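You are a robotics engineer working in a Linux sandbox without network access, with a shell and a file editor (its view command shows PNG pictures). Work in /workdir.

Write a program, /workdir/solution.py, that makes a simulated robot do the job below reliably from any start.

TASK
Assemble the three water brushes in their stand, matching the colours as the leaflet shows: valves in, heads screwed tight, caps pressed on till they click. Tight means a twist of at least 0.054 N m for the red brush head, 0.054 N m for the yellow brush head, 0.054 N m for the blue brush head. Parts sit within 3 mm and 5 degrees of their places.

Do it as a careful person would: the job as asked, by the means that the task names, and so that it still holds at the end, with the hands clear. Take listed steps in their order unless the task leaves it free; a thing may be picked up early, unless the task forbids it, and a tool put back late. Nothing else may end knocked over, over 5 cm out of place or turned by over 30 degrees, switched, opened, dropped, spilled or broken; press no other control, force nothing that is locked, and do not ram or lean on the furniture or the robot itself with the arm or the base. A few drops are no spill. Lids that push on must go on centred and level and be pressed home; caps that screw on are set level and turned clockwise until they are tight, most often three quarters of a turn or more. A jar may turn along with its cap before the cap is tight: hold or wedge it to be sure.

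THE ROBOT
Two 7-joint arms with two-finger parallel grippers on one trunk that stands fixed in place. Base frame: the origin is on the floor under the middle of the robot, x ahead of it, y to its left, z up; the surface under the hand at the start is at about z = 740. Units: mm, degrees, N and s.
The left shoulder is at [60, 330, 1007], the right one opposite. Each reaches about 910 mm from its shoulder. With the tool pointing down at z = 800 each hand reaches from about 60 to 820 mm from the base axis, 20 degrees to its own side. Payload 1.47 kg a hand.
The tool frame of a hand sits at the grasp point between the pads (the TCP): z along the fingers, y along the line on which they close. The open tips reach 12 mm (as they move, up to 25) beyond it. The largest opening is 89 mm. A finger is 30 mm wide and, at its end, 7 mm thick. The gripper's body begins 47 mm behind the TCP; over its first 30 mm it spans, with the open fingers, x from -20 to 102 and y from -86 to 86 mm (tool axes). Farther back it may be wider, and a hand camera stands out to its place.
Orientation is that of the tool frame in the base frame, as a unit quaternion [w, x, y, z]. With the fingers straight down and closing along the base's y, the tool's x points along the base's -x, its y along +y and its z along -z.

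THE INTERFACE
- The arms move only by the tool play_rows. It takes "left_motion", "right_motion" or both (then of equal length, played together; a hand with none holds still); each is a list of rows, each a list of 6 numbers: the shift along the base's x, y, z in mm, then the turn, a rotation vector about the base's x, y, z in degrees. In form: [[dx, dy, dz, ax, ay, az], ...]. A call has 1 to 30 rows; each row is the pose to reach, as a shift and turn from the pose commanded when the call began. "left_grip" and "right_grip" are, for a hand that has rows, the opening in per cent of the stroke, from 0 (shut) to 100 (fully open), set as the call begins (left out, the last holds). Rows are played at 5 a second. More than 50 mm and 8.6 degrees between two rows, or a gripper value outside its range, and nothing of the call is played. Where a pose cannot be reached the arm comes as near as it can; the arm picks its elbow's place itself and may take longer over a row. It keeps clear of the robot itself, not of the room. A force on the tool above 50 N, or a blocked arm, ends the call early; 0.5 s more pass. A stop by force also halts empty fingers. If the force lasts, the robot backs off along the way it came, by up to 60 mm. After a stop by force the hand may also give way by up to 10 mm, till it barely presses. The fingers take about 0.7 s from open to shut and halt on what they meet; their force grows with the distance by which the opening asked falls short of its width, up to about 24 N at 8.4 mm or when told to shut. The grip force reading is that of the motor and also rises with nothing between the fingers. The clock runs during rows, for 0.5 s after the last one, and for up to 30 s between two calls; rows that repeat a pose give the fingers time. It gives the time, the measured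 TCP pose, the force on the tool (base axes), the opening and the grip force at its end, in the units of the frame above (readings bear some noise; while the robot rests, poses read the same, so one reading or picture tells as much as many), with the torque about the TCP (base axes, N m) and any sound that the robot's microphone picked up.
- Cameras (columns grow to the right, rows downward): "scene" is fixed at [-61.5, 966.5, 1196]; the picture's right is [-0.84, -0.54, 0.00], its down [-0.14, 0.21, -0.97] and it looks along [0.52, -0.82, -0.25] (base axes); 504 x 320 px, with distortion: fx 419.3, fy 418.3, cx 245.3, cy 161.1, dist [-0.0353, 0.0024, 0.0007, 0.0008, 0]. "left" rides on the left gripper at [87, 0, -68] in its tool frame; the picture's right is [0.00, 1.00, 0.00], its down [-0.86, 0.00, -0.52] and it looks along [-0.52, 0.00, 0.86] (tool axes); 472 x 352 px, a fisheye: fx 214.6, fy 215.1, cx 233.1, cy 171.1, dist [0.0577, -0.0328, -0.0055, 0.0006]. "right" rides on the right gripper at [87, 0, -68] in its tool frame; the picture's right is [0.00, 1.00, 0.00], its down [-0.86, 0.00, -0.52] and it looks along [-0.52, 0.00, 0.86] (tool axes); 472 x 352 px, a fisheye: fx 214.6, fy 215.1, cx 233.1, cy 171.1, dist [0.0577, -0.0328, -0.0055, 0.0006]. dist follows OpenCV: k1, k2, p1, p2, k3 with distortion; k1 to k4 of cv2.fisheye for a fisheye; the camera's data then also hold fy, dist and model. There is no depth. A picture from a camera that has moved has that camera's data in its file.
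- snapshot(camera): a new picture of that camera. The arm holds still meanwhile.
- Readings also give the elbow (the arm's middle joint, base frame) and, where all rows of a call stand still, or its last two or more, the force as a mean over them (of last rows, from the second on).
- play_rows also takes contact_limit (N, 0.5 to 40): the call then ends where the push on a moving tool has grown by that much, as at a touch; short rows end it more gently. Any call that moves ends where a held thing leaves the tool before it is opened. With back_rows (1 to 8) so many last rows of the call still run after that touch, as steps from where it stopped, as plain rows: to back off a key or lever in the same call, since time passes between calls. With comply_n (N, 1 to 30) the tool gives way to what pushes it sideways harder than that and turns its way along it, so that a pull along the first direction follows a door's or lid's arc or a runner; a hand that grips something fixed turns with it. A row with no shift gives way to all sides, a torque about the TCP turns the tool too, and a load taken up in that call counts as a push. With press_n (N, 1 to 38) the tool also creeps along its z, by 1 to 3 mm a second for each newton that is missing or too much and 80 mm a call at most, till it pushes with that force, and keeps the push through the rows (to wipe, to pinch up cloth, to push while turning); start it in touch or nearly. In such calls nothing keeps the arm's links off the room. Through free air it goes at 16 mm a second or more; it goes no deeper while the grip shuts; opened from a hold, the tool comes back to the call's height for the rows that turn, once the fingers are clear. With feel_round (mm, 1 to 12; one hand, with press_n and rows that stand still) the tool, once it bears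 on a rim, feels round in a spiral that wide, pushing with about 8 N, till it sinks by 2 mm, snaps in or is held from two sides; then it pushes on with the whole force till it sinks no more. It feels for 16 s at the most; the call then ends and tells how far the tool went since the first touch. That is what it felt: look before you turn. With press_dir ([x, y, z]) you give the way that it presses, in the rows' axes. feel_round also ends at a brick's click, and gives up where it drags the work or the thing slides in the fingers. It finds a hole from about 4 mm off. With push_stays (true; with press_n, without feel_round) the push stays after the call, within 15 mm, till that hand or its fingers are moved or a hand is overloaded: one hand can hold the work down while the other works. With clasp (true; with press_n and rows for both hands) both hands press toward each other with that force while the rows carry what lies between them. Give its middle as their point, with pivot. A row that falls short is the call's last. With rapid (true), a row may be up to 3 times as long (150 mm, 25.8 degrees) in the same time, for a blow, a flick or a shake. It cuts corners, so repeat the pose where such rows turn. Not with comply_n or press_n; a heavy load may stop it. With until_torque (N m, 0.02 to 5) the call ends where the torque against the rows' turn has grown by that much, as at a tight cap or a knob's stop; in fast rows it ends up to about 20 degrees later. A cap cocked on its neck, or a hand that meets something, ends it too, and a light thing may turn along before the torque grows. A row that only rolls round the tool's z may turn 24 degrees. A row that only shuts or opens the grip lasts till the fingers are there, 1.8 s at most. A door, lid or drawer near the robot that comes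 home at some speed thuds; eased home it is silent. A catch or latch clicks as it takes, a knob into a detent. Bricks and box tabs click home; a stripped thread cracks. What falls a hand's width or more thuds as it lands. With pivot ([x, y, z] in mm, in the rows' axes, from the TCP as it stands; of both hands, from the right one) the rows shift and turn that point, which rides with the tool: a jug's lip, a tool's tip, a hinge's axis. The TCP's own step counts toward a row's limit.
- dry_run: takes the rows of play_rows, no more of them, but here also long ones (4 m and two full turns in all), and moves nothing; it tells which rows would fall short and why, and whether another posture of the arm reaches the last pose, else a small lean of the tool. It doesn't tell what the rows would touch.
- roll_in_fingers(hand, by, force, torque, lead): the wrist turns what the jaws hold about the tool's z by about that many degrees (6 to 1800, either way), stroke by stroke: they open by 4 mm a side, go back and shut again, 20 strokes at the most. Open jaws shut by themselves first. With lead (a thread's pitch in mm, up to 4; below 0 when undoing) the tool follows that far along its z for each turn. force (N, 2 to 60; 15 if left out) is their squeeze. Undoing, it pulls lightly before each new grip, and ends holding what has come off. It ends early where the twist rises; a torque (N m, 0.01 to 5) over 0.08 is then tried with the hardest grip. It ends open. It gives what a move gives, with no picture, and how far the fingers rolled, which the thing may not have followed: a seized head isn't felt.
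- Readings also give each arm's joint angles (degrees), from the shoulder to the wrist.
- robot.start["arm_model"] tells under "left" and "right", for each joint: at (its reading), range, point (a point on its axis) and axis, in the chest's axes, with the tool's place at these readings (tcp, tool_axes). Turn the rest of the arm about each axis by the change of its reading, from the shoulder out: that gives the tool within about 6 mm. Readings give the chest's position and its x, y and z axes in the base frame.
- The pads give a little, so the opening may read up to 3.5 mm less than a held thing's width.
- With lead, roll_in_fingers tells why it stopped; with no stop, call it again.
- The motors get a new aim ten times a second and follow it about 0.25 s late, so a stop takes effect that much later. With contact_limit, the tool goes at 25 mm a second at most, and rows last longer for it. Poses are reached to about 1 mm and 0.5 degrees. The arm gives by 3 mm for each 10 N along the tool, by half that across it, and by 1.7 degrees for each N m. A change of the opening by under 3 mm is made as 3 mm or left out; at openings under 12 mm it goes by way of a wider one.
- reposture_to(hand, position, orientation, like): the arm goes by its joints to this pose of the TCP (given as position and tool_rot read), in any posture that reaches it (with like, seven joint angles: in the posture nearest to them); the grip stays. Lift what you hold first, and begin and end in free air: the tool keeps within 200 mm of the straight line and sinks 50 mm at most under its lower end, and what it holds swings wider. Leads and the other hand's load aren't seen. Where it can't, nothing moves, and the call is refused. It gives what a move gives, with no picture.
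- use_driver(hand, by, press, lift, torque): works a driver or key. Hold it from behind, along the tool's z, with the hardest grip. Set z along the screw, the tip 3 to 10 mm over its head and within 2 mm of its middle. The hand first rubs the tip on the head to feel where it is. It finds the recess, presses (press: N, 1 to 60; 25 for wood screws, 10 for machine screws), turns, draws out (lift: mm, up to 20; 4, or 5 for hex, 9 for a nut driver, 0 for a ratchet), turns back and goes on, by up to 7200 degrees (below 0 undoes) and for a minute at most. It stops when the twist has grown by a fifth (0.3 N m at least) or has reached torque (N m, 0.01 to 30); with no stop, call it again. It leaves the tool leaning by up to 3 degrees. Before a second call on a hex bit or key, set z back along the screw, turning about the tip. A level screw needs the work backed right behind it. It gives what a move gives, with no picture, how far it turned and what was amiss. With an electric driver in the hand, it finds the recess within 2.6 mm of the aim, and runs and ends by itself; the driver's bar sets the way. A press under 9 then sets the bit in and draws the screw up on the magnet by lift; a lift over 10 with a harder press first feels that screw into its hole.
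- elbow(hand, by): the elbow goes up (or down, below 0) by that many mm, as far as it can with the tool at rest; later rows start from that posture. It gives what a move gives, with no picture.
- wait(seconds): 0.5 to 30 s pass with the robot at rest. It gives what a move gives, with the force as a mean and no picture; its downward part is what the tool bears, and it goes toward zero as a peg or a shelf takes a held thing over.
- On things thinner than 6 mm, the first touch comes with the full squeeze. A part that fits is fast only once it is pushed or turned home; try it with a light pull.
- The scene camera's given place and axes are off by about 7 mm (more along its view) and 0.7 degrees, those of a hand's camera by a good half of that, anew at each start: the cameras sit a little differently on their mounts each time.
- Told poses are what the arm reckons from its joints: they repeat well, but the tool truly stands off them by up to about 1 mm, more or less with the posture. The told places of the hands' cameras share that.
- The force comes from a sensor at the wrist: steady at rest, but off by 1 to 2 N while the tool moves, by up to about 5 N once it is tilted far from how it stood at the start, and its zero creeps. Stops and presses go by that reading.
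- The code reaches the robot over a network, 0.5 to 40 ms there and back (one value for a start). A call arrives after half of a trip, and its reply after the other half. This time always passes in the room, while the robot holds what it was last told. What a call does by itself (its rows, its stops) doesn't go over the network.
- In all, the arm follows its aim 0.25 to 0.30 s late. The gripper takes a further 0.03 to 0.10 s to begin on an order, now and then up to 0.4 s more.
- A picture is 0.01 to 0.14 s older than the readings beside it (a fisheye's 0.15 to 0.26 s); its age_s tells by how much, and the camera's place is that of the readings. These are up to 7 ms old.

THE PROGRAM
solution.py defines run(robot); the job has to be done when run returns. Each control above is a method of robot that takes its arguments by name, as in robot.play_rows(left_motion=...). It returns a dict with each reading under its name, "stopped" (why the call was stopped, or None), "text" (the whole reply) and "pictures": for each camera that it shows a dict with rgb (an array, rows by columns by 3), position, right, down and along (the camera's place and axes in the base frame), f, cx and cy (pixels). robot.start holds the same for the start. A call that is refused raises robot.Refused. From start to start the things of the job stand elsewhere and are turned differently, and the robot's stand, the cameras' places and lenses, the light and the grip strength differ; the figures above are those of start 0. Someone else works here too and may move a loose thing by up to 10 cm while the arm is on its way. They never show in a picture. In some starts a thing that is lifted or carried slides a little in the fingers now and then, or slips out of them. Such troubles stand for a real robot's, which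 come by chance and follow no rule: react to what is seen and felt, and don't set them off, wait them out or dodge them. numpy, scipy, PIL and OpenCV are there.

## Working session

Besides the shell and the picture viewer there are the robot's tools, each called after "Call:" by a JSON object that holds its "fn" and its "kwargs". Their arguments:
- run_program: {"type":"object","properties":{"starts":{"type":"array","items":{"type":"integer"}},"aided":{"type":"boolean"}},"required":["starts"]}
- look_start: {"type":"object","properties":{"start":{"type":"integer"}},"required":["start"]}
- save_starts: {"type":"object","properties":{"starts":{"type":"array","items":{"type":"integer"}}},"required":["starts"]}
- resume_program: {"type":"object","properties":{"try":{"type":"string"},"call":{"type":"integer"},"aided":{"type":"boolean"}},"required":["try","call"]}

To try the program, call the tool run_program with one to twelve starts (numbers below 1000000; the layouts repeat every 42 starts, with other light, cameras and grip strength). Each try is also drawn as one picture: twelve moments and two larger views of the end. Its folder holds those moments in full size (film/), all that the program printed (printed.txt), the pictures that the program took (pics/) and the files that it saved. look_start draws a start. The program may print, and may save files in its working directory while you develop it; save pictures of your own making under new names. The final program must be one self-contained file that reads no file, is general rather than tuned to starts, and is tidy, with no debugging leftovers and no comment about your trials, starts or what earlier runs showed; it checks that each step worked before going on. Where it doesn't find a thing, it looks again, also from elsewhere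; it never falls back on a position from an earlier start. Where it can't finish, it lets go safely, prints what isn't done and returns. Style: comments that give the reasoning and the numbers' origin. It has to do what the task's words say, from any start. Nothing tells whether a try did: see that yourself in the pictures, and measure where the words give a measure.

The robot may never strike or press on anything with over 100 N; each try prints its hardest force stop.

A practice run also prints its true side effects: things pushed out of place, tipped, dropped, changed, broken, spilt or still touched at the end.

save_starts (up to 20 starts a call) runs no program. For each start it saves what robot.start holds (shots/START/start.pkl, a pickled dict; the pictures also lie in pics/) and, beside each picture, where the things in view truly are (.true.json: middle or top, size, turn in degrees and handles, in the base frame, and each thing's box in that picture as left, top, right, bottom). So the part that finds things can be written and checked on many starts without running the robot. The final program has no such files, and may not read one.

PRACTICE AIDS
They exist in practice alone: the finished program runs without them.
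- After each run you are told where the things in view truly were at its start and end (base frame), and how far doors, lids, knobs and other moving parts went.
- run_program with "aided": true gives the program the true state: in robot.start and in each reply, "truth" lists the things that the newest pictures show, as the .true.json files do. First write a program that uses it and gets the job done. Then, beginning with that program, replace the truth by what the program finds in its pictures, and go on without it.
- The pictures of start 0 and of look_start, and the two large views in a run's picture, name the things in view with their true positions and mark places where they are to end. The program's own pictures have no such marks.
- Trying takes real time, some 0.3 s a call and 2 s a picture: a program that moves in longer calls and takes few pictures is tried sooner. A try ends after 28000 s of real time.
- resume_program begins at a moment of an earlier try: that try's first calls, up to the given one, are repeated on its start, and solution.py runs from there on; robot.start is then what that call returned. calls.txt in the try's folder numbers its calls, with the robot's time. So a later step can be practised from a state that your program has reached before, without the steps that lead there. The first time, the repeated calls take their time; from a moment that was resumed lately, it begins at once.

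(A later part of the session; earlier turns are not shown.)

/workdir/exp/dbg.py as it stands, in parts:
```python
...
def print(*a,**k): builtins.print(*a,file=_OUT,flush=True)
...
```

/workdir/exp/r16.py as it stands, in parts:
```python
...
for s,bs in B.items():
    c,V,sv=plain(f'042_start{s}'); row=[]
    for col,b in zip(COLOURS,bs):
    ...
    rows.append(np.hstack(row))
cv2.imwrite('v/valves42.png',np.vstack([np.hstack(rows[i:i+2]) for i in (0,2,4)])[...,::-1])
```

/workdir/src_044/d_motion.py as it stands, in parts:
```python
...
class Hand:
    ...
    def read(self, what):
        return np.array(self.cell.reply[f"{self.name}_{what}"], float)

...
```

Call:
{"fn": "run_program", "kwargs": {"starts": [203,209,210,211,212,213,214,215,217,219,220]}}

```text
start 203: the program ran to its end; ended at 1240 s after 727 calls; force stops 0; side effects: none; picture: runs/044_start203/film.png
truly, at the start (base frame, mm): water brush stand middle [641.0, -5.0, 758.0], turned -109.0 degrees; red water brush barrel middle [656.0, 168.0, 768.0], turned -90.0 degrees; flow valve middle [730.0, 339.0, 751.0], turned 44.0 degrees; yellow water brush barrel middle [656.0, 292.0, 768.0], turned -90.0 degrees; flow valve middle [617.0, 71.0, 746.0], turned 174.0 degrees; blue water brush barrel middle [656.0, 230.0, 768.0], turned -90.0 degrees; flow valve middle [568.0, 184.0, 746.0], turned -84.0 degrees; red brush head middle [639.0, -323.0, 758.0], turned 74.0 degrees; red brush cap middle [581.0, -346.0, 750.0], turned -84.0 degrees; yellow brush head middle [593.0, -125.0, 755.0], turned 167.0 degrees; yellow brush cap middle [775.0, -319.0, 759.0], turned 78.0 degrees; blue brush head middle [538.0, -304.0, 750.0], turned 21.0 degrees; blue brush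 cap middle [682.0, -236.0, 759.0], turned -151.0 degrees; water brush parts board middle [685.0, 230.0, 751.0], turned -90.0 degrees; water brush parts board middle [685.0, -230.0, 748.0], turned -90.0 degrees
truly, at the end (base frame, mm): water brush stand middle [641.0, -5.0, 758.0], turned -109.0 degrees; red water brush barrel middle [663.0, 47.0, 799.0], turned -111.0 degrees; yellow water brush barrel middle [645.0, -6.0, 799.0], turned -111.0 degrees; blue water brush barrel middle [626.0, -59.0, 799.0], turned -111.0 degrees; red brush head middle [663.0, 47.0, 867.0], turned -154.0 degrees; red brush cap middle [663.0, 47.0, 891.0], turned -169.0 degrees; yellow brush head middle [645.0, -6.0, 868.0], turned -140.0 degrees; yellow brush cap middle [645.0, -6.0, 890.0], turned -166.0 degrees; blue brush head middle [626.0, -59.0, 870.0], turned -22.0 degrees; blue brush cap middle [626.0, -59.0, 890.0], turned -153.0 degrees; red painting shirt middle [612.0, -537.0, 762.0], its own corners (two of the hem, then the upper outer ends) [[592.0, -579.0, 741.0], [627.0, -544.0, 762.0], [546.0, -621.0, 743.0], [687.0, -569.0, 741.0]], the middle of its top edge [534.0, -437.0, 744.0], 24% lying open
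All three brushes are assembled.

start 209: the program ran to its end; ended at 1166 s after 686 calls; force stops 0; side effects: none; picture: runs/044_start209/film.png
truly, at the start (base frame, mm): water brush stand middle [597.0, -23.0, 758.0], turned -155.0 degrees; red water brush barrel middle [611.0, 112.0, 768.0], turned -90.0 degrees; flow valve middle [523.0, 228.0, 746.0], turned -93.0 degrees; yellow water brush barrel middle [610.0, 236.0, 768.0], turned -90.0 degrees; flow valve middle [553.0, 77.0, 760.0], turned 143.0 degrees; blue water brush barrel middle [610.0, 174.0, 768.0], turned -90.0 degrees; flow valve middle [755.0, 337.0, 746.0], turned 10.0 degrees; red brush head middle [709.0, -349.0, 759.0], turned 61.0 degrees; red brush cap middle [669.0, -292.0, 759.0], turned -116.0 degrees; yellow brush head middle [476.0, -200.0, 750.0], turned -2.0 degrees; yellow brush cap middle [630.0, -330.0, 759.0], turned -25.0 degrees; blue brush head middle [529.0, -238.0, 759.0], turned -144.0 degrees; blue brush cap middle [650.0, -181.0, 759.0], turned -141.0 degrees; water brush parts board middle [635.0, -280.0, 748.0], turned -90.0 degrees; water brush parts board middle [639.0, 174.0, 751.0], turned -90.0 degrees
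truly, at the end (base frame, mm): water brush stand middle [597.0, -23.0, 758.0], turned -155.0 degrees; red water brush barrel middle [650.0, -3.0, 799.0], turned -157.0 degrees; flow valve middle [548.0, -50.0, 851.0], turned -77.0 degrees; yellow water brush barrel middle [599.0, -27.0, 799.0], turned -158.0 degrees; flow valve middle [650.0, -3.0, 851.0], turned 93.0 degrees; blue water brush barrel middle [548.0, -50.0, 799.0], turned -156.0 degrees; flow valve middle [599.0, -27.0, 851.0], turned -60.0 degrees; red brush head middle [650.0, -3.0, 867.0], turned -98.0 degrees; red brush cap middle [650.0, -3.0, 890.0], turned -78.0 degrees; yellow brush head middle [599.0, -27.0, 868.0], turned -158.0 degrees; yellow brush cap middle [599.0, -27.0, 890.0], turned -167.0 degrees; blue brush head middle [548.0, -50.0, 870.0], turned -140.0 degrees; blue brush cap middle [548.0, -50.0, 890.0], turned -124.0 degrees; red painting shirt middle [562.0, -587.0, 762.0], its own corners (two of the hem, then the upper outer ends) [[542.0, -629.0, 741.0], [577.0, -594.0, 762.0], [496.0, -671.0, 743.0], [637.0, -619.0, 741.0]], the middle of its top edge [484.0, -487.0, 744.0], 24% lying open; water brush parts board middle [635.0, -280.0, 748.0], turned -90.0 degrees
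All three brushes are assembled.

start 210: the program ran to its end; ended at 1121 s after 664 calls; force stops 0; side effects: none; picture: runs/044_start210/film.png
truly, at the start (base frame, mm): water brush stand middle [542.0, -48.0, 758.0], turned 104.0 degrees; red water brush barrel middle [566.0, 134.0, 768.0], turned -97.0 degrees; flow valve middle [674.0, 92.0, 760.0], turned -151.0 degrees; yellow water brush barrel middle [581.0, 257.0, 768.0], turned -97.0 degrees; flow valve middle [705.0, 276.0, 760.0], turned -31.0 degrees; blue water brush barrel middle [573.0, 195.0, 768.0], turned -97.0 degrees; flow valve middle [599.0, 286.0, 760.0], turned 6.0 degrees; red brush head middle [792.0, -296.0, 750.0], turned 172.0 degrees; red brush cap middle [767.0, -206.0, 750.0], turned 8.0 degrees; yellow brush head middle [622.0, -375.0, 759.0], turned -170.0 degrees; yellow brush cap middle [757.0, -360.0, 750.0], turned 3.0 degrees; blue brush head middle [540.0, -208.0, 758.0], turned -10.0 degrees; blue brush cap middle [636.0, -252.0, 759.0], turned 88.0 degrees; water brush parts board middle [635.0, -280.0, 748.0], turned -90.0 degrees; water brush parts board middle [602.0, 192.0, 751.0], turned -97.0 degrees; water brush leaflet middle [875.0, -50.0, 873.0], turned -90.0 degrees
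truly, at the end (base frame, mm): water brush stand middle [542.0, -48.0, 758.0], turned 104.0 degrees; red water brush barrel middle [552.0, -103.0, 799.0], turned -78.0 degrees; flow valve middle [524.0, 5.0, 851.0], turned -118.0 degrees; yellow water brush barrel middle [538.0, -49.0, 799.0], turned -77.0 degrees; flow valve middle [552.0, -103.0, 851.0], turned 43.0 degrees; blue water brush barrel middle [524.0, 5.0, 799.0], turned -77.0 degrees; flow valve middle [538.0, -49.0, 851.0], turned 23.0 degrees; red brush head middle [552.0, -103.0, 867.0], turned 153.0 degrees; red brush cap middle [552.0, -103.0, 890.0], turned 112.0 degrees; yellow brush head middle [538.0, -49.0, 868.0], turned -110.0 degrees; yellow brush cap middle [538.0, -49.0, 890.0], turned -62.0 degrees; blue brush head middle [524.0, 5.0, 870.0], turned -160.0 degrees; blue brush cap middle [524.0, 5.0, 890.0], turned -175.0 degrees; red painting shirt middle [562.0, -587.0, 762.0], its own corners (two of the hem, then the upper outer ends) [[542.0, -629.0, 741.0], [577.0, -594.0, 762.0], [496.0, -671.0, 743.0], [637.0, -619.0, 741.0]], the middle of its top edge [484.0, -487.0, 744.0], 24% lying open; water brush parts board middle [635.0, -280.0, 748.0], turned -90.0 degrees
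the left hand finds no clear way
All three brushes are assembled.

start 211: the program ran to its end; ended at 1109 s after 654 calls; force stops 0; side effects: none; picture: runs/044_start211/film.png
truly, at the start (base frame, mm): water brush stand middle [536.0, 79.0, 758.0], turned 8.0 degrees; red water brush barrel middle [611.0, 216.0, 768.0], turned -88.0 degrees; flow valve middle [697.0, 388.0, 751.0], turned 130.0 degrees; yellow water brush barrel middle [606.0, 340.0, 768.0], turned -88.0 degrees; flow valve middle [729.0, 186.0, 760.0], turned 179.0 degrees; blue water brush barrel middle [608.0, 278.0, 768.0], turned -88.0 degrees; flow valve middle [667.0, 182.0, 760.0], turned -101.0 degrees; red brush head middle [575.0, -238.0, 778.0], turned 36.0 degrees; red brush cap middle [679.0, -341.0, 750.0], turned 95.0 degrees; yellow brush head middle [684.0, -116.0, 759.0], turned 175.0 degrees; yellow brush cap middle [611.0, -161.0, 759.0], turned 111.0 degrees; blue brush head middle [751.0, -188.0, 749.0], turned 1.0 degrees; blue brush cap middle [639.0, -200.0, 759.0], turned 114.0 degrees; red painting shirt middle [562.0, -487.0, 762.0], its own corners (two of the hem, then the upper outer ends) [[542.0, -529.0, 741.0], [577.0, -494.0, 762.0], [496.0, -571.0, 743.0], [637.0, -519.0, 741.0]], the middle of its top edge [484.0, -387.0, 744.0], 24% lying open; water brush parts board middle [637.0, 279.0, 751.0], turned -88.0 degrees
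truly, at the end (base frame, mm): water brush stand middle [536.0, 79.0, 758.0], turned 8.0 degrees; red water brush barrel middle [480.0, 75.0, 799.0], turned -174.0 degrees; flow valve middle [591.0, 91.0, 851.0], turned 138.0 degrees; yellow water brush barrel middle [535.0, 83.0, 799.0], turned -174.0 degrees; flow valve middle [535.0, 83.0, 851.0], turned -129.0 degrees; blue water brush barrel middle [591.0, 91.0, 799.0], turned -174.0 degrees; flow valve middle [480.0, 75.0, 851.0], turned -139.0 degrees; red brush head middle [480.0, 75.0, 867.0], turned 39.0 degrees; red brush cap middle [480.0, 75.0, 890.0], turned -130.0 degrees; yellow brush head middle [535.0, 83.0, 868.0], turned -99.0 degrees; yellow brush cap middle [535.0, 83.0, 890.0], turned -109.0 degrees; blue brush head middle [591.0, 91.0, 870.0], turned 7.0 degrees; blue brush cap middle [591.0, 91.0, 890.0], turned -86.0 degrees; red painting shirt middle [562.0, -487.0, 762.0], its own corners (two of the hem, then the upper outer ends) [[542.0, -529.0, 741.0], [577.0, -494.0, 762.0], [496.0, -571.0, 743.0], [637.0, -519.0, 741.0]], the middle of its top edge [484.0, -387.0, 744.0], 24% lying open; water brush parts board middle [637.0, 279.0, 751.0], turned -88.0 degrees
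the right hand finds no clear way
All three brushes are assembled.

start 212: the program ran to its end; ended at 1134 s after 668 calls; force stops 0; side effects: none; picture: runs/044_start212/film.png
truly, at the start (base frame, mm): water brush stand middle [587.0, 39.0, 758.0], turned 16.0 degrees; red water brush barrel middle [614.0, 166.0, 768.0], turned -88.0 degrees; flow valve middle [536.0, 218.0, 751.0], turned -56.0 degrees; yellow water brush barrel middle [610.0, 290.0, 768.0], turned -88.0 degrees; blue water brush barrel middle [612.0, 228.0, 768.0], turned -88.0 degrees; flow valve middle [609.0, 134.0, 760.0], turned -82.0 degrees; red brush head middle [652.0, -277.0, 758.0], turned 152.0 degrees; red brush cap middle [771.0, -253.0, 750.0], turned 168.0 degrees; yellow brush head middle [787.0, -328.0, 750.0], turned -50.0 degrees; yellow brush cap middle [538.0, -148.0, 759.0], turned 5.0 degrees; blue brush head middle [686.0, -364.0, 750.0], turned 146.0 degrees; blue brush cap middle [536.0, -321.0, 758.0], turned 104.0 degrees; water brush parts board middle [641.0, 229.0, 751.0], turned -88.0 degrees; water brush parts board middle [627.0, -222.0, 748.0], turned -85.0 degrees
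truly, at the end (base frame, mm): water brush stand middle [587.0, 39.0, 758.0], turned 16.0 degrees; red water brush barrel middle [532.0, 28.0, 799.0], turned -167.0 degrees; yellow water brush barrel middle [586.0, 43.0, 799.0], turned -167.0 degrees; blue water brush barrel middle [640.0, 58.0, 799.0], turned -167.0 degrees; red brush head middle [532.0, 28.0, 867.0], turned -119.0 degrees; red brush cap middle [532.0, 28.0, 890.0], turned 31.0 degrees; yellow brush head middle [586.0, 43.0, 868.0], turned -21.0 degrees; yellow brush cap middle [586.0, 43.0, 890.0], turned -148.0 degrees; blue brush head middle [640.0, 58.0, 870.0], turned -141.0 degrees; blue brush cap middle [640.0, 58.0, 890.0], turned -105.0 degrees; red painting shirt middle [562.0, -537.0, 762.0], its own corners (two of the hem, then the upper outer ends) [[542.0, -579.0, 741.0], [577.0, -544.0, 762.0], [496.0, -621.0, 743.0], [637.0, -569.0, 741.0]], the middle of its top edge [484.0, -437.0, 744.0], 24% lying open
the stand isn't where it was
All three brushes are assembled.

start 213: the program ran to its end; ended at 1189 s after 735 calls; force stops 0; side effects: none; picture: runs/044_start213/film.png
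truly, at the start (base frame, mm): water brush stand middle [532.0, -1.0, 758.0], turned 67.0 degrees; red water brush barrel middle [606.0, 168.0, 768.0], turned -90.0 degrees; flow valve middle [680.0, 125.0, 751.0], turned -142.0 degrees; yellow water brush barrel middle [606.0, 292.0, 768.0], turned -90.0 degrees; flow valve middle [682.0, 344.0, 746.0], turned -180.0 degrees; blue water brush barrel middle [606.0, 230.0, 768.0], turned -90.0 degrees; flow valve middle [615.0, 138.0, 760.0], turned 101.0 degrees; red brush head middle [642.0, -354.0, 750.0], turned 7.0 degrees; red brush cap middle [663.0, -300.0, 759.0], turned -148.0 degrees; yellow brush head middle [555.0, -221.0, 759.0], turned -12.0 degrees; yellow brush cap middle [670.0, -127.0, 758.0], turned -15.0 degrees; blue brush head middle [452.0, -331.0, 750.0], turned -148.0 degrees; blue brush cap middle [648.0, -216.0, 759.0], turned -74.0 degrees; water brush parts board middle [635.0, -230.0, 748.0], turned -90.0 degrees
truly, at the end (base frame, mm): water brush stand middle [532.0, -1.0, 758.0], turned 67.0 degrees; red water brush barrel middle [506.0, -51.0, 799.0], turned -114.0 degrees; flow valve middle [506.0, -51.0, 851.0], turned 148.0 degrees; yellow water brush barrel middle [528.0, 1.0, 799.0], turned -114.0 degrees; flow valve middle [550.0, 52.0, 851.0], turned -131.0 degrees; blue water brush barrel middle [550.0, 52.0, 799.0], turned -116.0 degrees; flow valve middle [529.0, 1.0, 851.0], turned 35.0 degrees; red brush head middle [506.0, -51.0, 867.0], turned 40.0 degrees; red brush cap middle [506.0, -51.0, 890.0], turned -137.0 degrees; yellow brush head middle [528.0, 1.0, 868.0], turned 171.0 degrees; yellow brush cap middle [528.0, 1.0, 890.0], turned 158.0 degrees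; blue brush head middle [550.0, 52.0, 870.0], turned -35.0 degrees; blue brush cap middle [551.0, 52.0, 891.0], turned 149.0 degrees; red painting shirt middle [562.0, -537.0, 762.0], its own corners (two of the hem, then the upper outer ends) [[542.0, -579.0, 741.0], [577.0, -544.0, 762.0], [496.0, -621.0, 743.0], [637.0, -569.0, 741.0]], the middle of its top edge [484.0, -437.0, 744.0], 24% lying open
the right arm took another posture than the one that was checked
All three brushes are assembled.

start 214: the program ran to its end; ended at 1205 s after 710 calls; force stops 0; side effects: none; picture: runs/044_start214/film.png
truly, at the start (base frame, mm): water brush stand middle [553.0, 67.0, 758.0], turned -54.0 degrees; red water brush barrel middle [618.0, 221.0, 768.0], turned -83.0 degrees; flow valve middle [801.0, 311.0, 746.0], turned -118.0 degrees; yellow water brush barrel middle [603.0, 344.0, 768.0], turned -83.0 degrees; flow valve middle [655.0, 450.0, 746.0], turned 166.0 degrees; blue water brush barrel middle [611.0, 282.0, 768.0], turned -83.0 degrees; flow valve middle [608.0, 253.0, 760.0], turned -169.0 degrees; red brush head middle [646.0, -9.0, 750.0], turned 92.0 degrees; red brush cap middle [660.0, -261.0, 759.0], turned 37.0 degrees; yellow brush head middle [718.0, -212.0, 759.0], turned 115.0 degrees; yellow brush cap middle [533.0, -164.0, 759.0], turned 147.0 degrees; blue brush head middle [729.0, -173.0, 758.0], turned -109.0 degrees; blue brush cap middle [723.0, -94.0, 759.0], turned -90.0 degrees; water brush parts board middle [635.0, -180.0, 748.0], turned -90.0 degrees; water brush parts board middle [640.0, 286.0, 751.0], turned -83.0 degrees
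truly, at the end (base frame, mm): water brush stand middle [553.0, 67.0, 758.0], turned -54.0 degrees; red water brush barrel middle [524.0, 115.0, 799.0], turned -56.0 degrees; flow valve middle [589.0, 24.0, 851.0], turned -50.0 degrees; yellow water brush barrel middle [556.0, 70.0, 799.0], turned -54.0 degrees; flow valve middle [556.0, 70.0, 851.0], turned -64.0 degrees; blue water brush barrel middle [589.0, 24.0, 799.0], turned -57.0 degrees; flow valve middle [524.0, 115.0, 851.0], turned 152.0 degrees; red brush head middle [524.0, 115.0, 867.0], turned 155.0 degrees; red brush cap middle [524.0, 115.0, 890.0], turned -151.0 degrees; yellow brush head middle [556.0, 70.0, 868.0], turned 172.0 degrees; yellow brush cap middle [556.0, 70.0, 890.0], turned -127.0 degrees; blue brush head middle [589.0, 24.0, 870.0], turned -102.0 degrees; blue brush cap middle [589.0, 24.0, 891.0], turned -114.0 degrees; red painting shirt middle [562.0, -487.0, 762.0], its own corners (two of the hem, then the upper outer ends) [[542.0, -529.0, 741.0], [576.0, -494.0, 762.0], [495.0, -571.0, 743.0], [636.0, -519.0, 741.0]], the middle of its top edge [484.0, -387.0, 744.0], 24% lying open; water brush parts board middle [640.0, 286.0, 751.0], turned -83.0 degrees
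All three brushes are assembled.

start 215: the program ran to its end; ended at 1450 s after 914 calls; force stops 0; side effects: none; picture: runs/044_start215/film.png
truly, at the start (base frame, mm): water brush stand middle [646.0, 93.0, 758.0], turned -179.0 degrees; red water brush barrel middle [664.0, 212.0, 768.0], turned -89.0 degrees; flow valve middle [844.0, 206.0, 746.0], turned -33.0 degrees; yellow water brush barrel middle [663.0, 336.0, 768.0], turned -89.0 degrees; flow valve middle [632.0, 372.0, 760.0], turned -102.0 degrees; blue water brush barrel middle [663.0, 274.0, 768.0], turned -89.0 degrees; red brush head middle [717.0, -119.0, 758.0], turned -26.0 degrees; red brush cap middle [687.0, -71.0, 756.0], turned 31.0 degrees; yellow brush head middle [639.0, -56.0, 750.0], turned 60.0 degrees; yellow brush cap middle [815.0, -205.0, 750.0], turned -7.0 degrees; blue brush head middle [568.0, -123.0, 752.0], turned 142.0 degrees; blue brush cap middle [696.0, -172.0, 759.0], turned -32.0 degrees; water brush parts board middle [685.0, -180.0, 748.0], turned -90.0 degrees; water brush parts board middle [692.0, 275.0, 751.0], turned -89.0 degrees
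truly, at the end (base frame, mm): water brush stand middle [646.0, 93.0, 758.0], turned -179.0 degrees; red water brush barrel middle [702.0, 90.0, 799.0], turned 178.0 degrees; yellow water brush barrel middle [646.0, 89.0, 799.0], turned 179.0 degrees; blue water brush barrel middle [590.0, 88.0, 799.0], turned 179.0 degrees; red brush head middle [702.0, 90.0, 867.0], turned -124.0 degrees; red brush cap middle [702.0, 90.0, 891.0], turned 176.0 degrees; yellow brush head middle [646.0, 89.0, 868.0], turned 21.0 degrees; yellow brush cap middle [646.0, 89.0, 890.0], turned 137.0 degrees; blue brush head middle [590.0, 88.0, 870.0], turned -118.0 degrees; blue brush cap middle [590.0, 88.0, 890.0], turned -154.0 degrees; red painting shirt middle [612.0, -487.0, 762.0], its own corners (two of the hem, then the upper outer ends) [[592.0, -529.0, 741.0], [627.0, -494.0, 762.0], [546.0, -571.0, 743.0], [687.0, -519.0, 741.0]], the middle of its top edge [534.0, -387.0, 744.0], 24% lying open
All three brushes are assembled.

start 217: the program ran to its end; ended at 1225 s after 730 calls; force stops 0; side effects: none; picture: runs/044_start217/film.png
truly, at the start (base frame, mm): water brush stand middle [529.0, -107.0, 758.0], turned 100.0 degrees; red water brush barrel middle [591.0, 68.0, 768.0], turned -90.0 degrees; flow valve middle [676.0, 123.0, 760.0], turned -89.0 degrees; yellow water brush barrel middle [591.0, 192.0, 768.0], turned -90.0 degrees; flow valve middle [604.0, 225.0, 760.0], turned 145.0 degrees; blue water brush barrel middle [591.0, 130.0, 768.0], turned -90.0 degrees; red brush head middle [450.0, -350.0, 750.0], turned -172.0 degrees; red brush cap middle [619.0, -426.0, 759.0], turned 77.0 degrees; yellow brush head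 middle [646.0, -289.0, 759.0], turned 16.0 degrees; yellow brush cap middle [645.0, -364.0, 759.0], turned -103.0 degrees; blue brush head middle [730.0, -326.0, 759.0], turned -10.0 degrees; blue brush cap middle [457.0, -239.0, 750.0], turned 177.0 degrees; water brush parts board middle [620.0, 130.0, 751.0], turned -90.0 degrees; water brush parts board middle [635.0, -330.0, 748.0], turned -90.0 degrees
truly, at the end (base frame, mm): water brush stand middle [529.0, -107.0, 758.0], turned 100.0 degrees; red water brush barrel middle [534.0, -163.0, 799.0], turned -80.0 degrees; yellow water brush barrel middle [525.0, -108.0, 799.0], turned -82.0 degrees; blue water brush barrel middle [515.0, -52.0, 799.0], turned -81.0 degrees; flow valve middle [515.0, -53.0, 851.0], turned -6.0 degrees; red brush head middle [534.0, -163.0, 867.0], turned -64.0 degrees; red brush cap middle [534.0, -163.0, 890.0], turned -106.0 degrees; yellow brush head middle [525.0, -108.0, 868.0], turned -131.0 degrees; yellow brush cap middle [525.0, -108.0, 890.0], turned 163.0 degrees; blue brush head middle [515.0, -53.0, 870.0], turned 38.0 degrees; blue brush cap middle [515.0, -53.0, 890.0], turned -61.0 degrees; red painting shirt middle [562.0, -637.0, 762.0], its own corners (two of the hem, then the upper outer ends) [[542.0, -679.0, 741.0], [577.0, -644.0, 762.0], [496.0, -721.0, 743.0], [637.0, -669.0, 741.0]], the middle of its top edge [484.0, -537.0, 744.0], 24% lying open; water brush parts board middle [635.0, -330.0, 748.0], turned -90.0 degrees
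the blue head has moved
All three brushes are assembled.

start 219: the program ran to its end; ended at 1911 s after 1177 calls; force stops 0; side effects: none; picture: runs/044_start219/film.png
truly, at the start (base frame, mm): water brush stand middle [646.0, -3.0, 758.0], turned 178.0 degrees; red water brush barrel middle [614.0, 230.0, 768.0], turned -93.0 degrees; flow valve middle [751.0, 446.0, 746.0], turned -4.0 degrees; yellow water brush barrel middle [622.0, 354.0, 768.0], turned -93.0 degrees; flow valve middle [690.0, 318.0, 760.0], turned 178.0 degrees; blue water brush barrel middle [618.0, 292.0, 768.0], turned -93.0 degrees; flow valve middle [705.0, 179.0, 751.0], turned 88.0 degrees; red brush head middle [759.0, -110.0, 758.0], turned 42.0 degrees; red brush cap middle [591.0, -90.0, 759.0], turned 81.0 degrees; yellow brush head middle [605.0, -374.0, 750.0], turned 82.0 degrees; yellow brush cap middle [589.0, -186.0, 759.0], turned 22.0 degrees; blue brush head middle [792.0, -23.0, 750.0], turned -131.0 degrees; blue brush cap middle [709.0, -350.0, 750.0], turned -63.0 degrees; water brush parts board middle [647.0, 291.0, 751.0], turned -93.0 degrees
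truly, at the end (base frame, mm): water brush stand middle [646.0, -3.0, 758.0], turned 178.0 degrees; red water brush barrel middle [702.0, -9.0, 799.0], turned 177.0 degrees; yellow water brush barrel middle [646.0, -7.0, 799.0], turned 176.0 degrees; blue water brush barrel middle [590.0, -5.0, 799.0], turned 176.0 degrees; red brush head middle [702.0, -9.0, 867.0], turned -107.0 degrees; red brush cap middle [702.0, -9.0, 890.0], turned -123.0 degrees; yellow brush head middle [646.0, -7.0, 868.0], turned -91.0 degrees; blue brush head middle [590.0, -5.0, 870.0], turned -116.0 degrees; blue brush cap middle [590.0, -5.0, 890.0], turned 177.0 degrees; red painting shirt middle [612.0, -487.0, 762.0], its own corners (two of the hem, then the upper outer ends) [[592.0, -529.0, 741.0], [627.0, -494.0, 762.0], [546.0, -571.0, 743.0], [687.0, -519.0, 741.0]], the middle of its top edge [534.0, -387.0, 744.0], 24% lying open; water brush parts board middle [647.0, 291.0, 751.0], turned -93.0 degrees
the valve sits otherwise in the fingers than was planned for
the valve sits otherwise in the fingers than was planned for
the valve sits otherwise in the fingers than was planned for
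the yellow head has moved
the yellow head has moved
the yellow head isn't where it seemed to be
the yellow head isn't where it seemed to be
there is no head on the yellow brush
All three brushes are assembled.

start 220: the program ran to its end; ended at 1191 s after 711 calls; force stops 0; side effects: none; picture: runs/044_start220/film.png
truly, at the start (base frame, mm): water brush stand middle [601.0, 57.0, 758.0], turned -4.0 degrees; red water brush barrel middle [656.0, 168.0, 768.0], turned -90.0 degrees; flow valve middle [807.0, 150.0, 746.0], turned 92.0 degrees; yellow water brush barrel middle [656.0, 292.0, 768.0], turned -90.0 degrees; flow valve middle [653.0, 135.0, 760.0], turned 10.0 degrees; blue water brush barrel middle [656.0, 230.0, 768.0], turned -90.0 degrees; red brush head middle [759.0, -271.0, 759.0], turned 149.0 degrees; red brush cap middle [699.0, -288.0, 759.0], turned -76.0 degrees; yellow brush head middle [555.0, -154.0, 750.0], turned -176.0 degrees; yellow brush cap middle [685.0, -167.0, 759.0], turned 77.0 degrees; blue brush head middle [589.0, -251.0, 759.0], turned 82.0 degrees; blue brush cap middle [667.0, -224.0, 759.0], turned -43.0 degrees; water brush parts board middle [685.0, 230.0, 751.0], turned -90.0 degrees; water brush parts board middle [688.0, -231.0, 748.0], turned -92.0 degrees
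truly, at the end (base frame, mm): water brush stand middle [601.0, 57.0, 758.0], turned -4.0 degrees; red water brush barrel middle [545.0, 65.0, 799.0], turned 174.0 degrees; yellow water brush barrel middle [602.0, 61.0, 799.0], turned 176.0 degrees; blue water brush barrel middle [657.0, 57.0, 799.0], turned 175.0 degrees; red brush head middle [545.0, 65.0, 867.0], turned -145.0 degrees; red brush cap middle [545.0, 65.0, 890.0], turned -111.0 degrees; yellow brush head middle [602.0, 61.0, 868.0], turned 119.0 degrees; yellow brush cap middle [602.0, 61.0, 890.0], turned -106.0 degrees; blue brush head middle [657.0, 57.0, 870.0], turned -125.0 degrees; blue brush cap middle [657.0, 57.0, 890.0], turned -113.0 degrees; red painting shirt middle [612.0, -537.0, 762.0], its own corners (two of the hem, then the upper outer ends) [[592.0, -579.0, 741.0], [627.0, -544.0, 762.0], [546.0, -621.0, 743.0], [687.0, -569.0, 741.0]], the middle of its top edge [534.0, -437.0, 744.0], 24% lying open
All three brushes are assembled.
```

View /workdir/runs/044_start219/film.png

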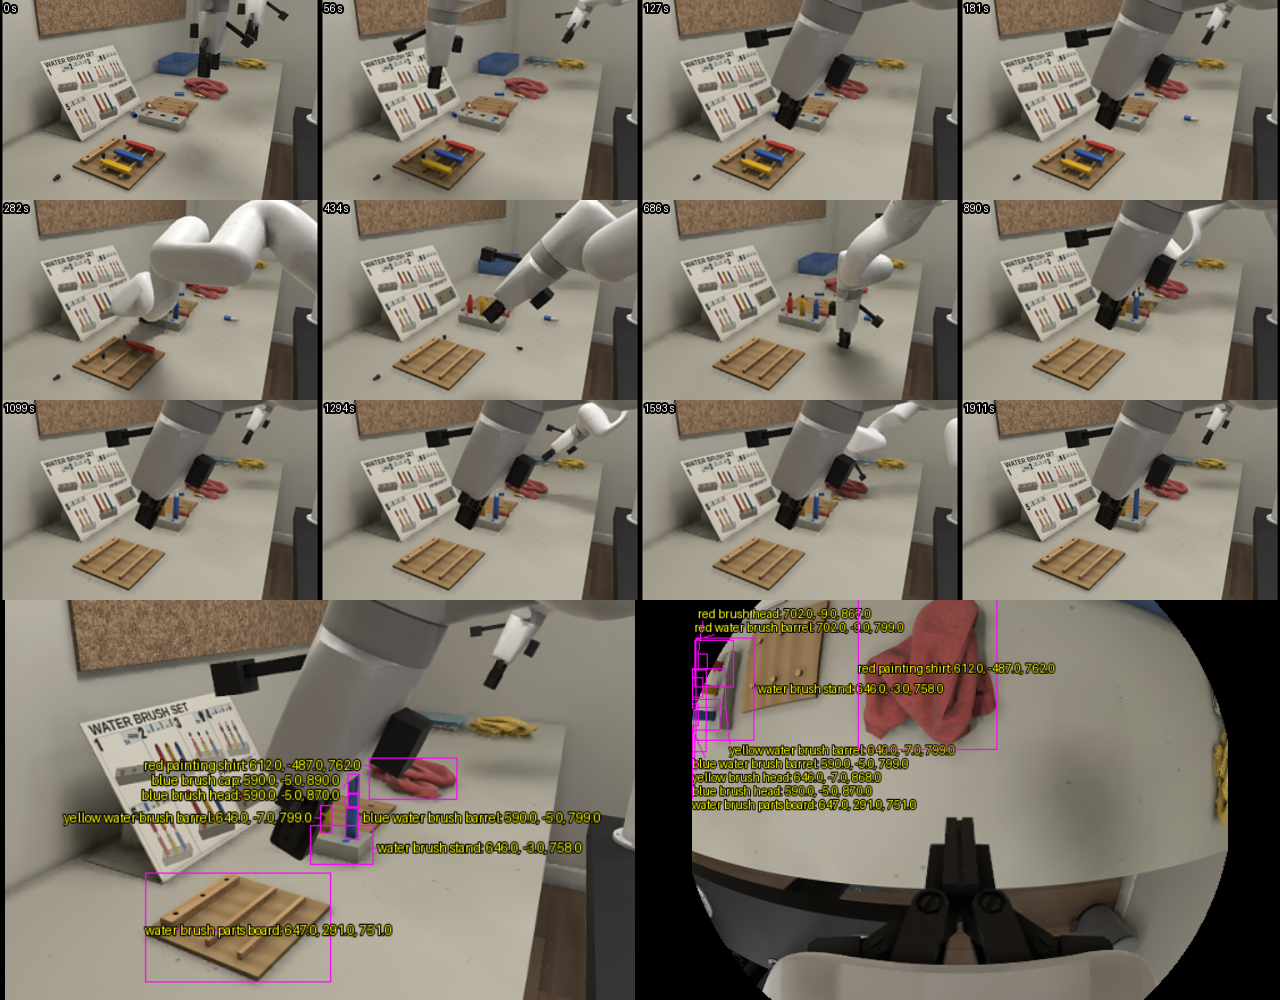

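```bash
cd /workdir; export OMP_NUM_THREADS=1; python - <<'EOF'
s=open('exp/r16.py').read()
import re
s=re.sub(r'B=\{.*\}\n',"B={203:[(663,47),(645,-6),(626,-59)],212:[(532,28),(586,43),(640,58)],215:[(702,90),(646,89),(590,88)],217:[(534,-163),(525,-108),(515,-53)],219:[(702,-9),(646,-7),(590,-5)],220:[(545,65),(602,61),(657,57)]}\n",s).replace('042_start','044_start').replace('valves42','valves44')
open('exp/r22.py','w').write(s)
EOF
cat > exp/r23.py <<'EOF'
import cv2,glob,os,numpy as np
fs=sorted([f for f in glob.glob('/workdir/runs/044_start219/pics/*.png') if 'scene' not in f],key=lambda f:int(os.path.basename(f).split('_')[0]))
ims=[]
for f in fs[-11:]:
    im=cv2.imread(f)[:300,36:436].copy(); cv2.putText(im,os.path.basename(f)[:-4],(5,20),0,0.7,(255,0,255),2); ims.append(im)
e=cv2.imread(sorted(glob.glob('/workdir/runs/044_start219/film/*.png'))[-1]); h,w=e.shape[:2]; print(h,w)
ims.append(cv2.resize(e[int(.25*h):int(.75*h),int(.3*w):int(.72*w)],(400,300),interpolation=cv2.INTER_CUBIC))
cv2.imwrite('/workdir/v/s219.png',np.vstack([np.hstack(ims[i:i+4]) for i in (0,4,8)]))
EOF
python exp/r23.py; timeout 200 python exp/r22.py | grep -v "^left\|^right"
```

```text
400 640
203 red 539 0.83 [663.5  47.6 840. ]
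203 yellow 422 0.86 [645.   -5.8 840. ]
203 blue 455 0.92 [627.4 -58.9 840.1]
212 red 519 0.96 [532.5  27.8 840. ]
212 yellow 448 0.95 [586.4  43.4 840.2]
212 blue 370 0.93 [640.3  58.  840. ]
215 red 507 0.88 [703.5  90.2 840.3]
215 yellow 447 0.8 [647.1  89.2 839.9]
215 blue 401 0.92 [590.5  88.  839.9]
217 red 355 0.94 [ 534.3 -162.7  839.9]
217 yellow 482 0.96 [ 526.4 -107.6  840.4]
217 blue 498 0.82 [515.  -52.5 840. ]
219 red 524 0.94 [702.9  -8.7 840. ]
219 yellow 1060 0.95 [646.8  -6.4 840.2]
219 blue 509 0.92 [590.9  -4.7 840.3]
220 red 574 0.91 [545.7  66.2 840.3]
220 yellow 423 0.99 [602.   61.7 840.2]
220 blue 496 0.97 [657.2  57.9 840.3]
```

View /workdir/v/s219.png

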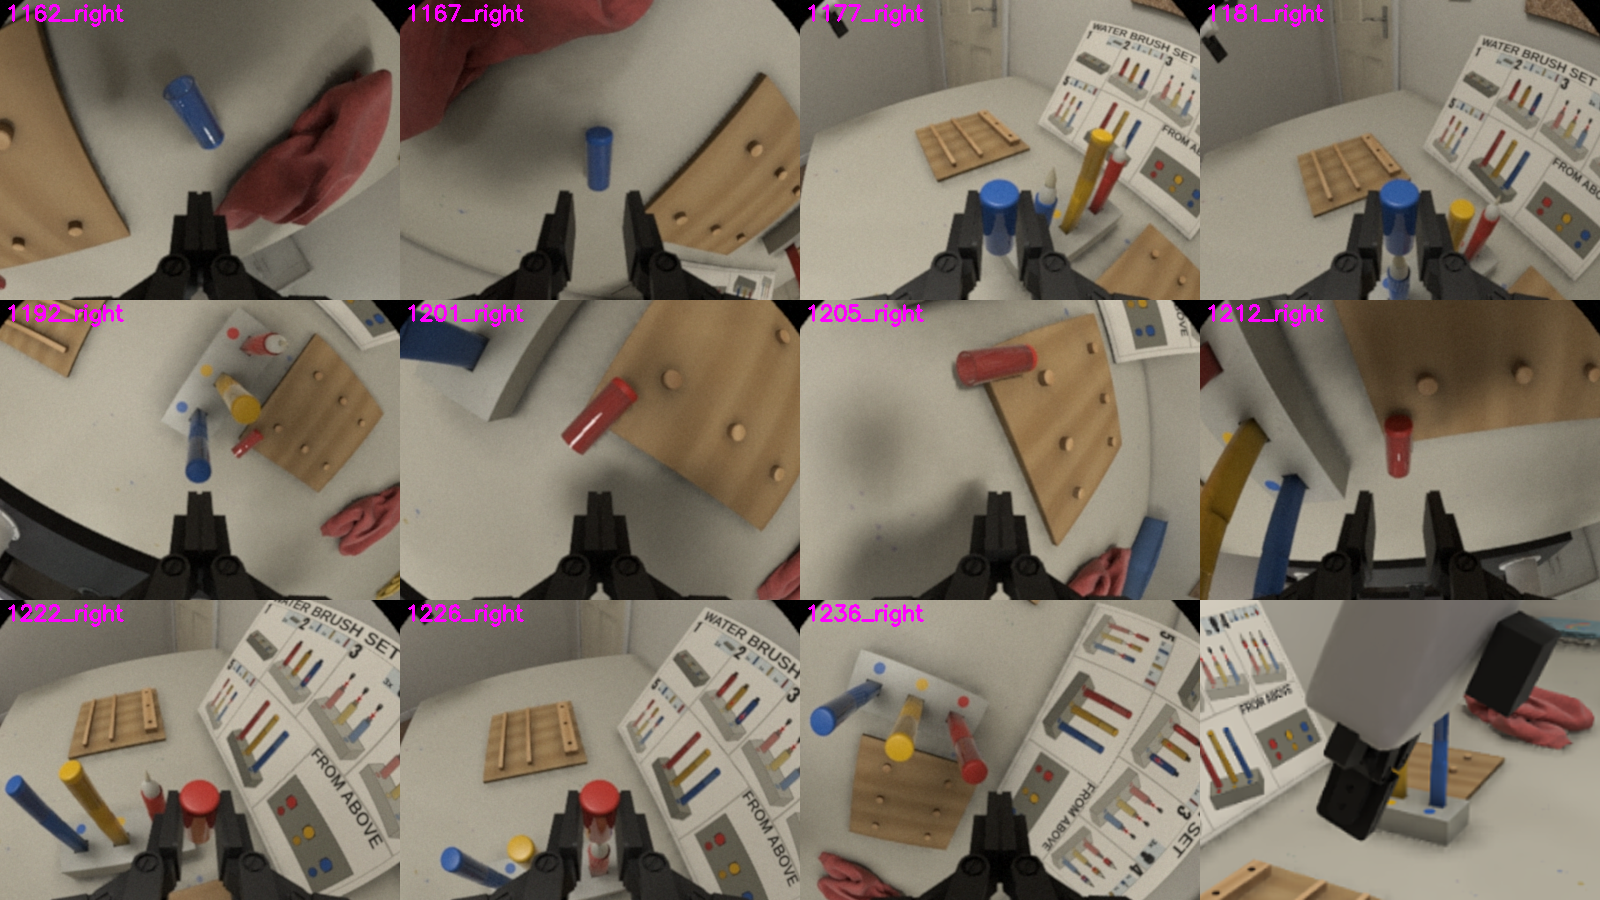

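View /workdir/v/valves44.png

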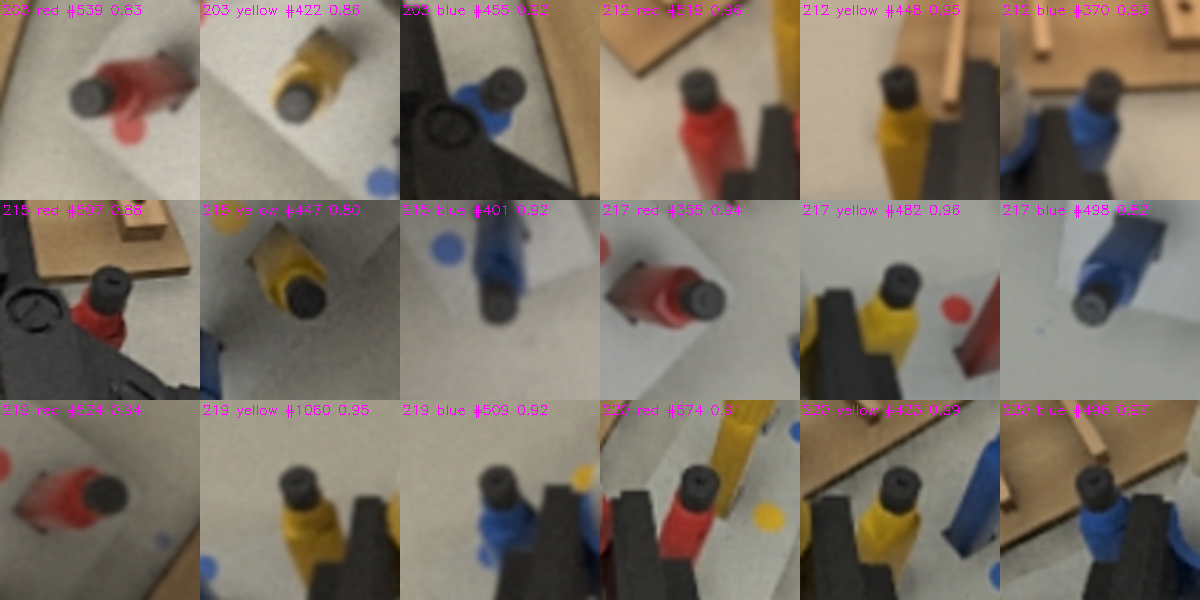

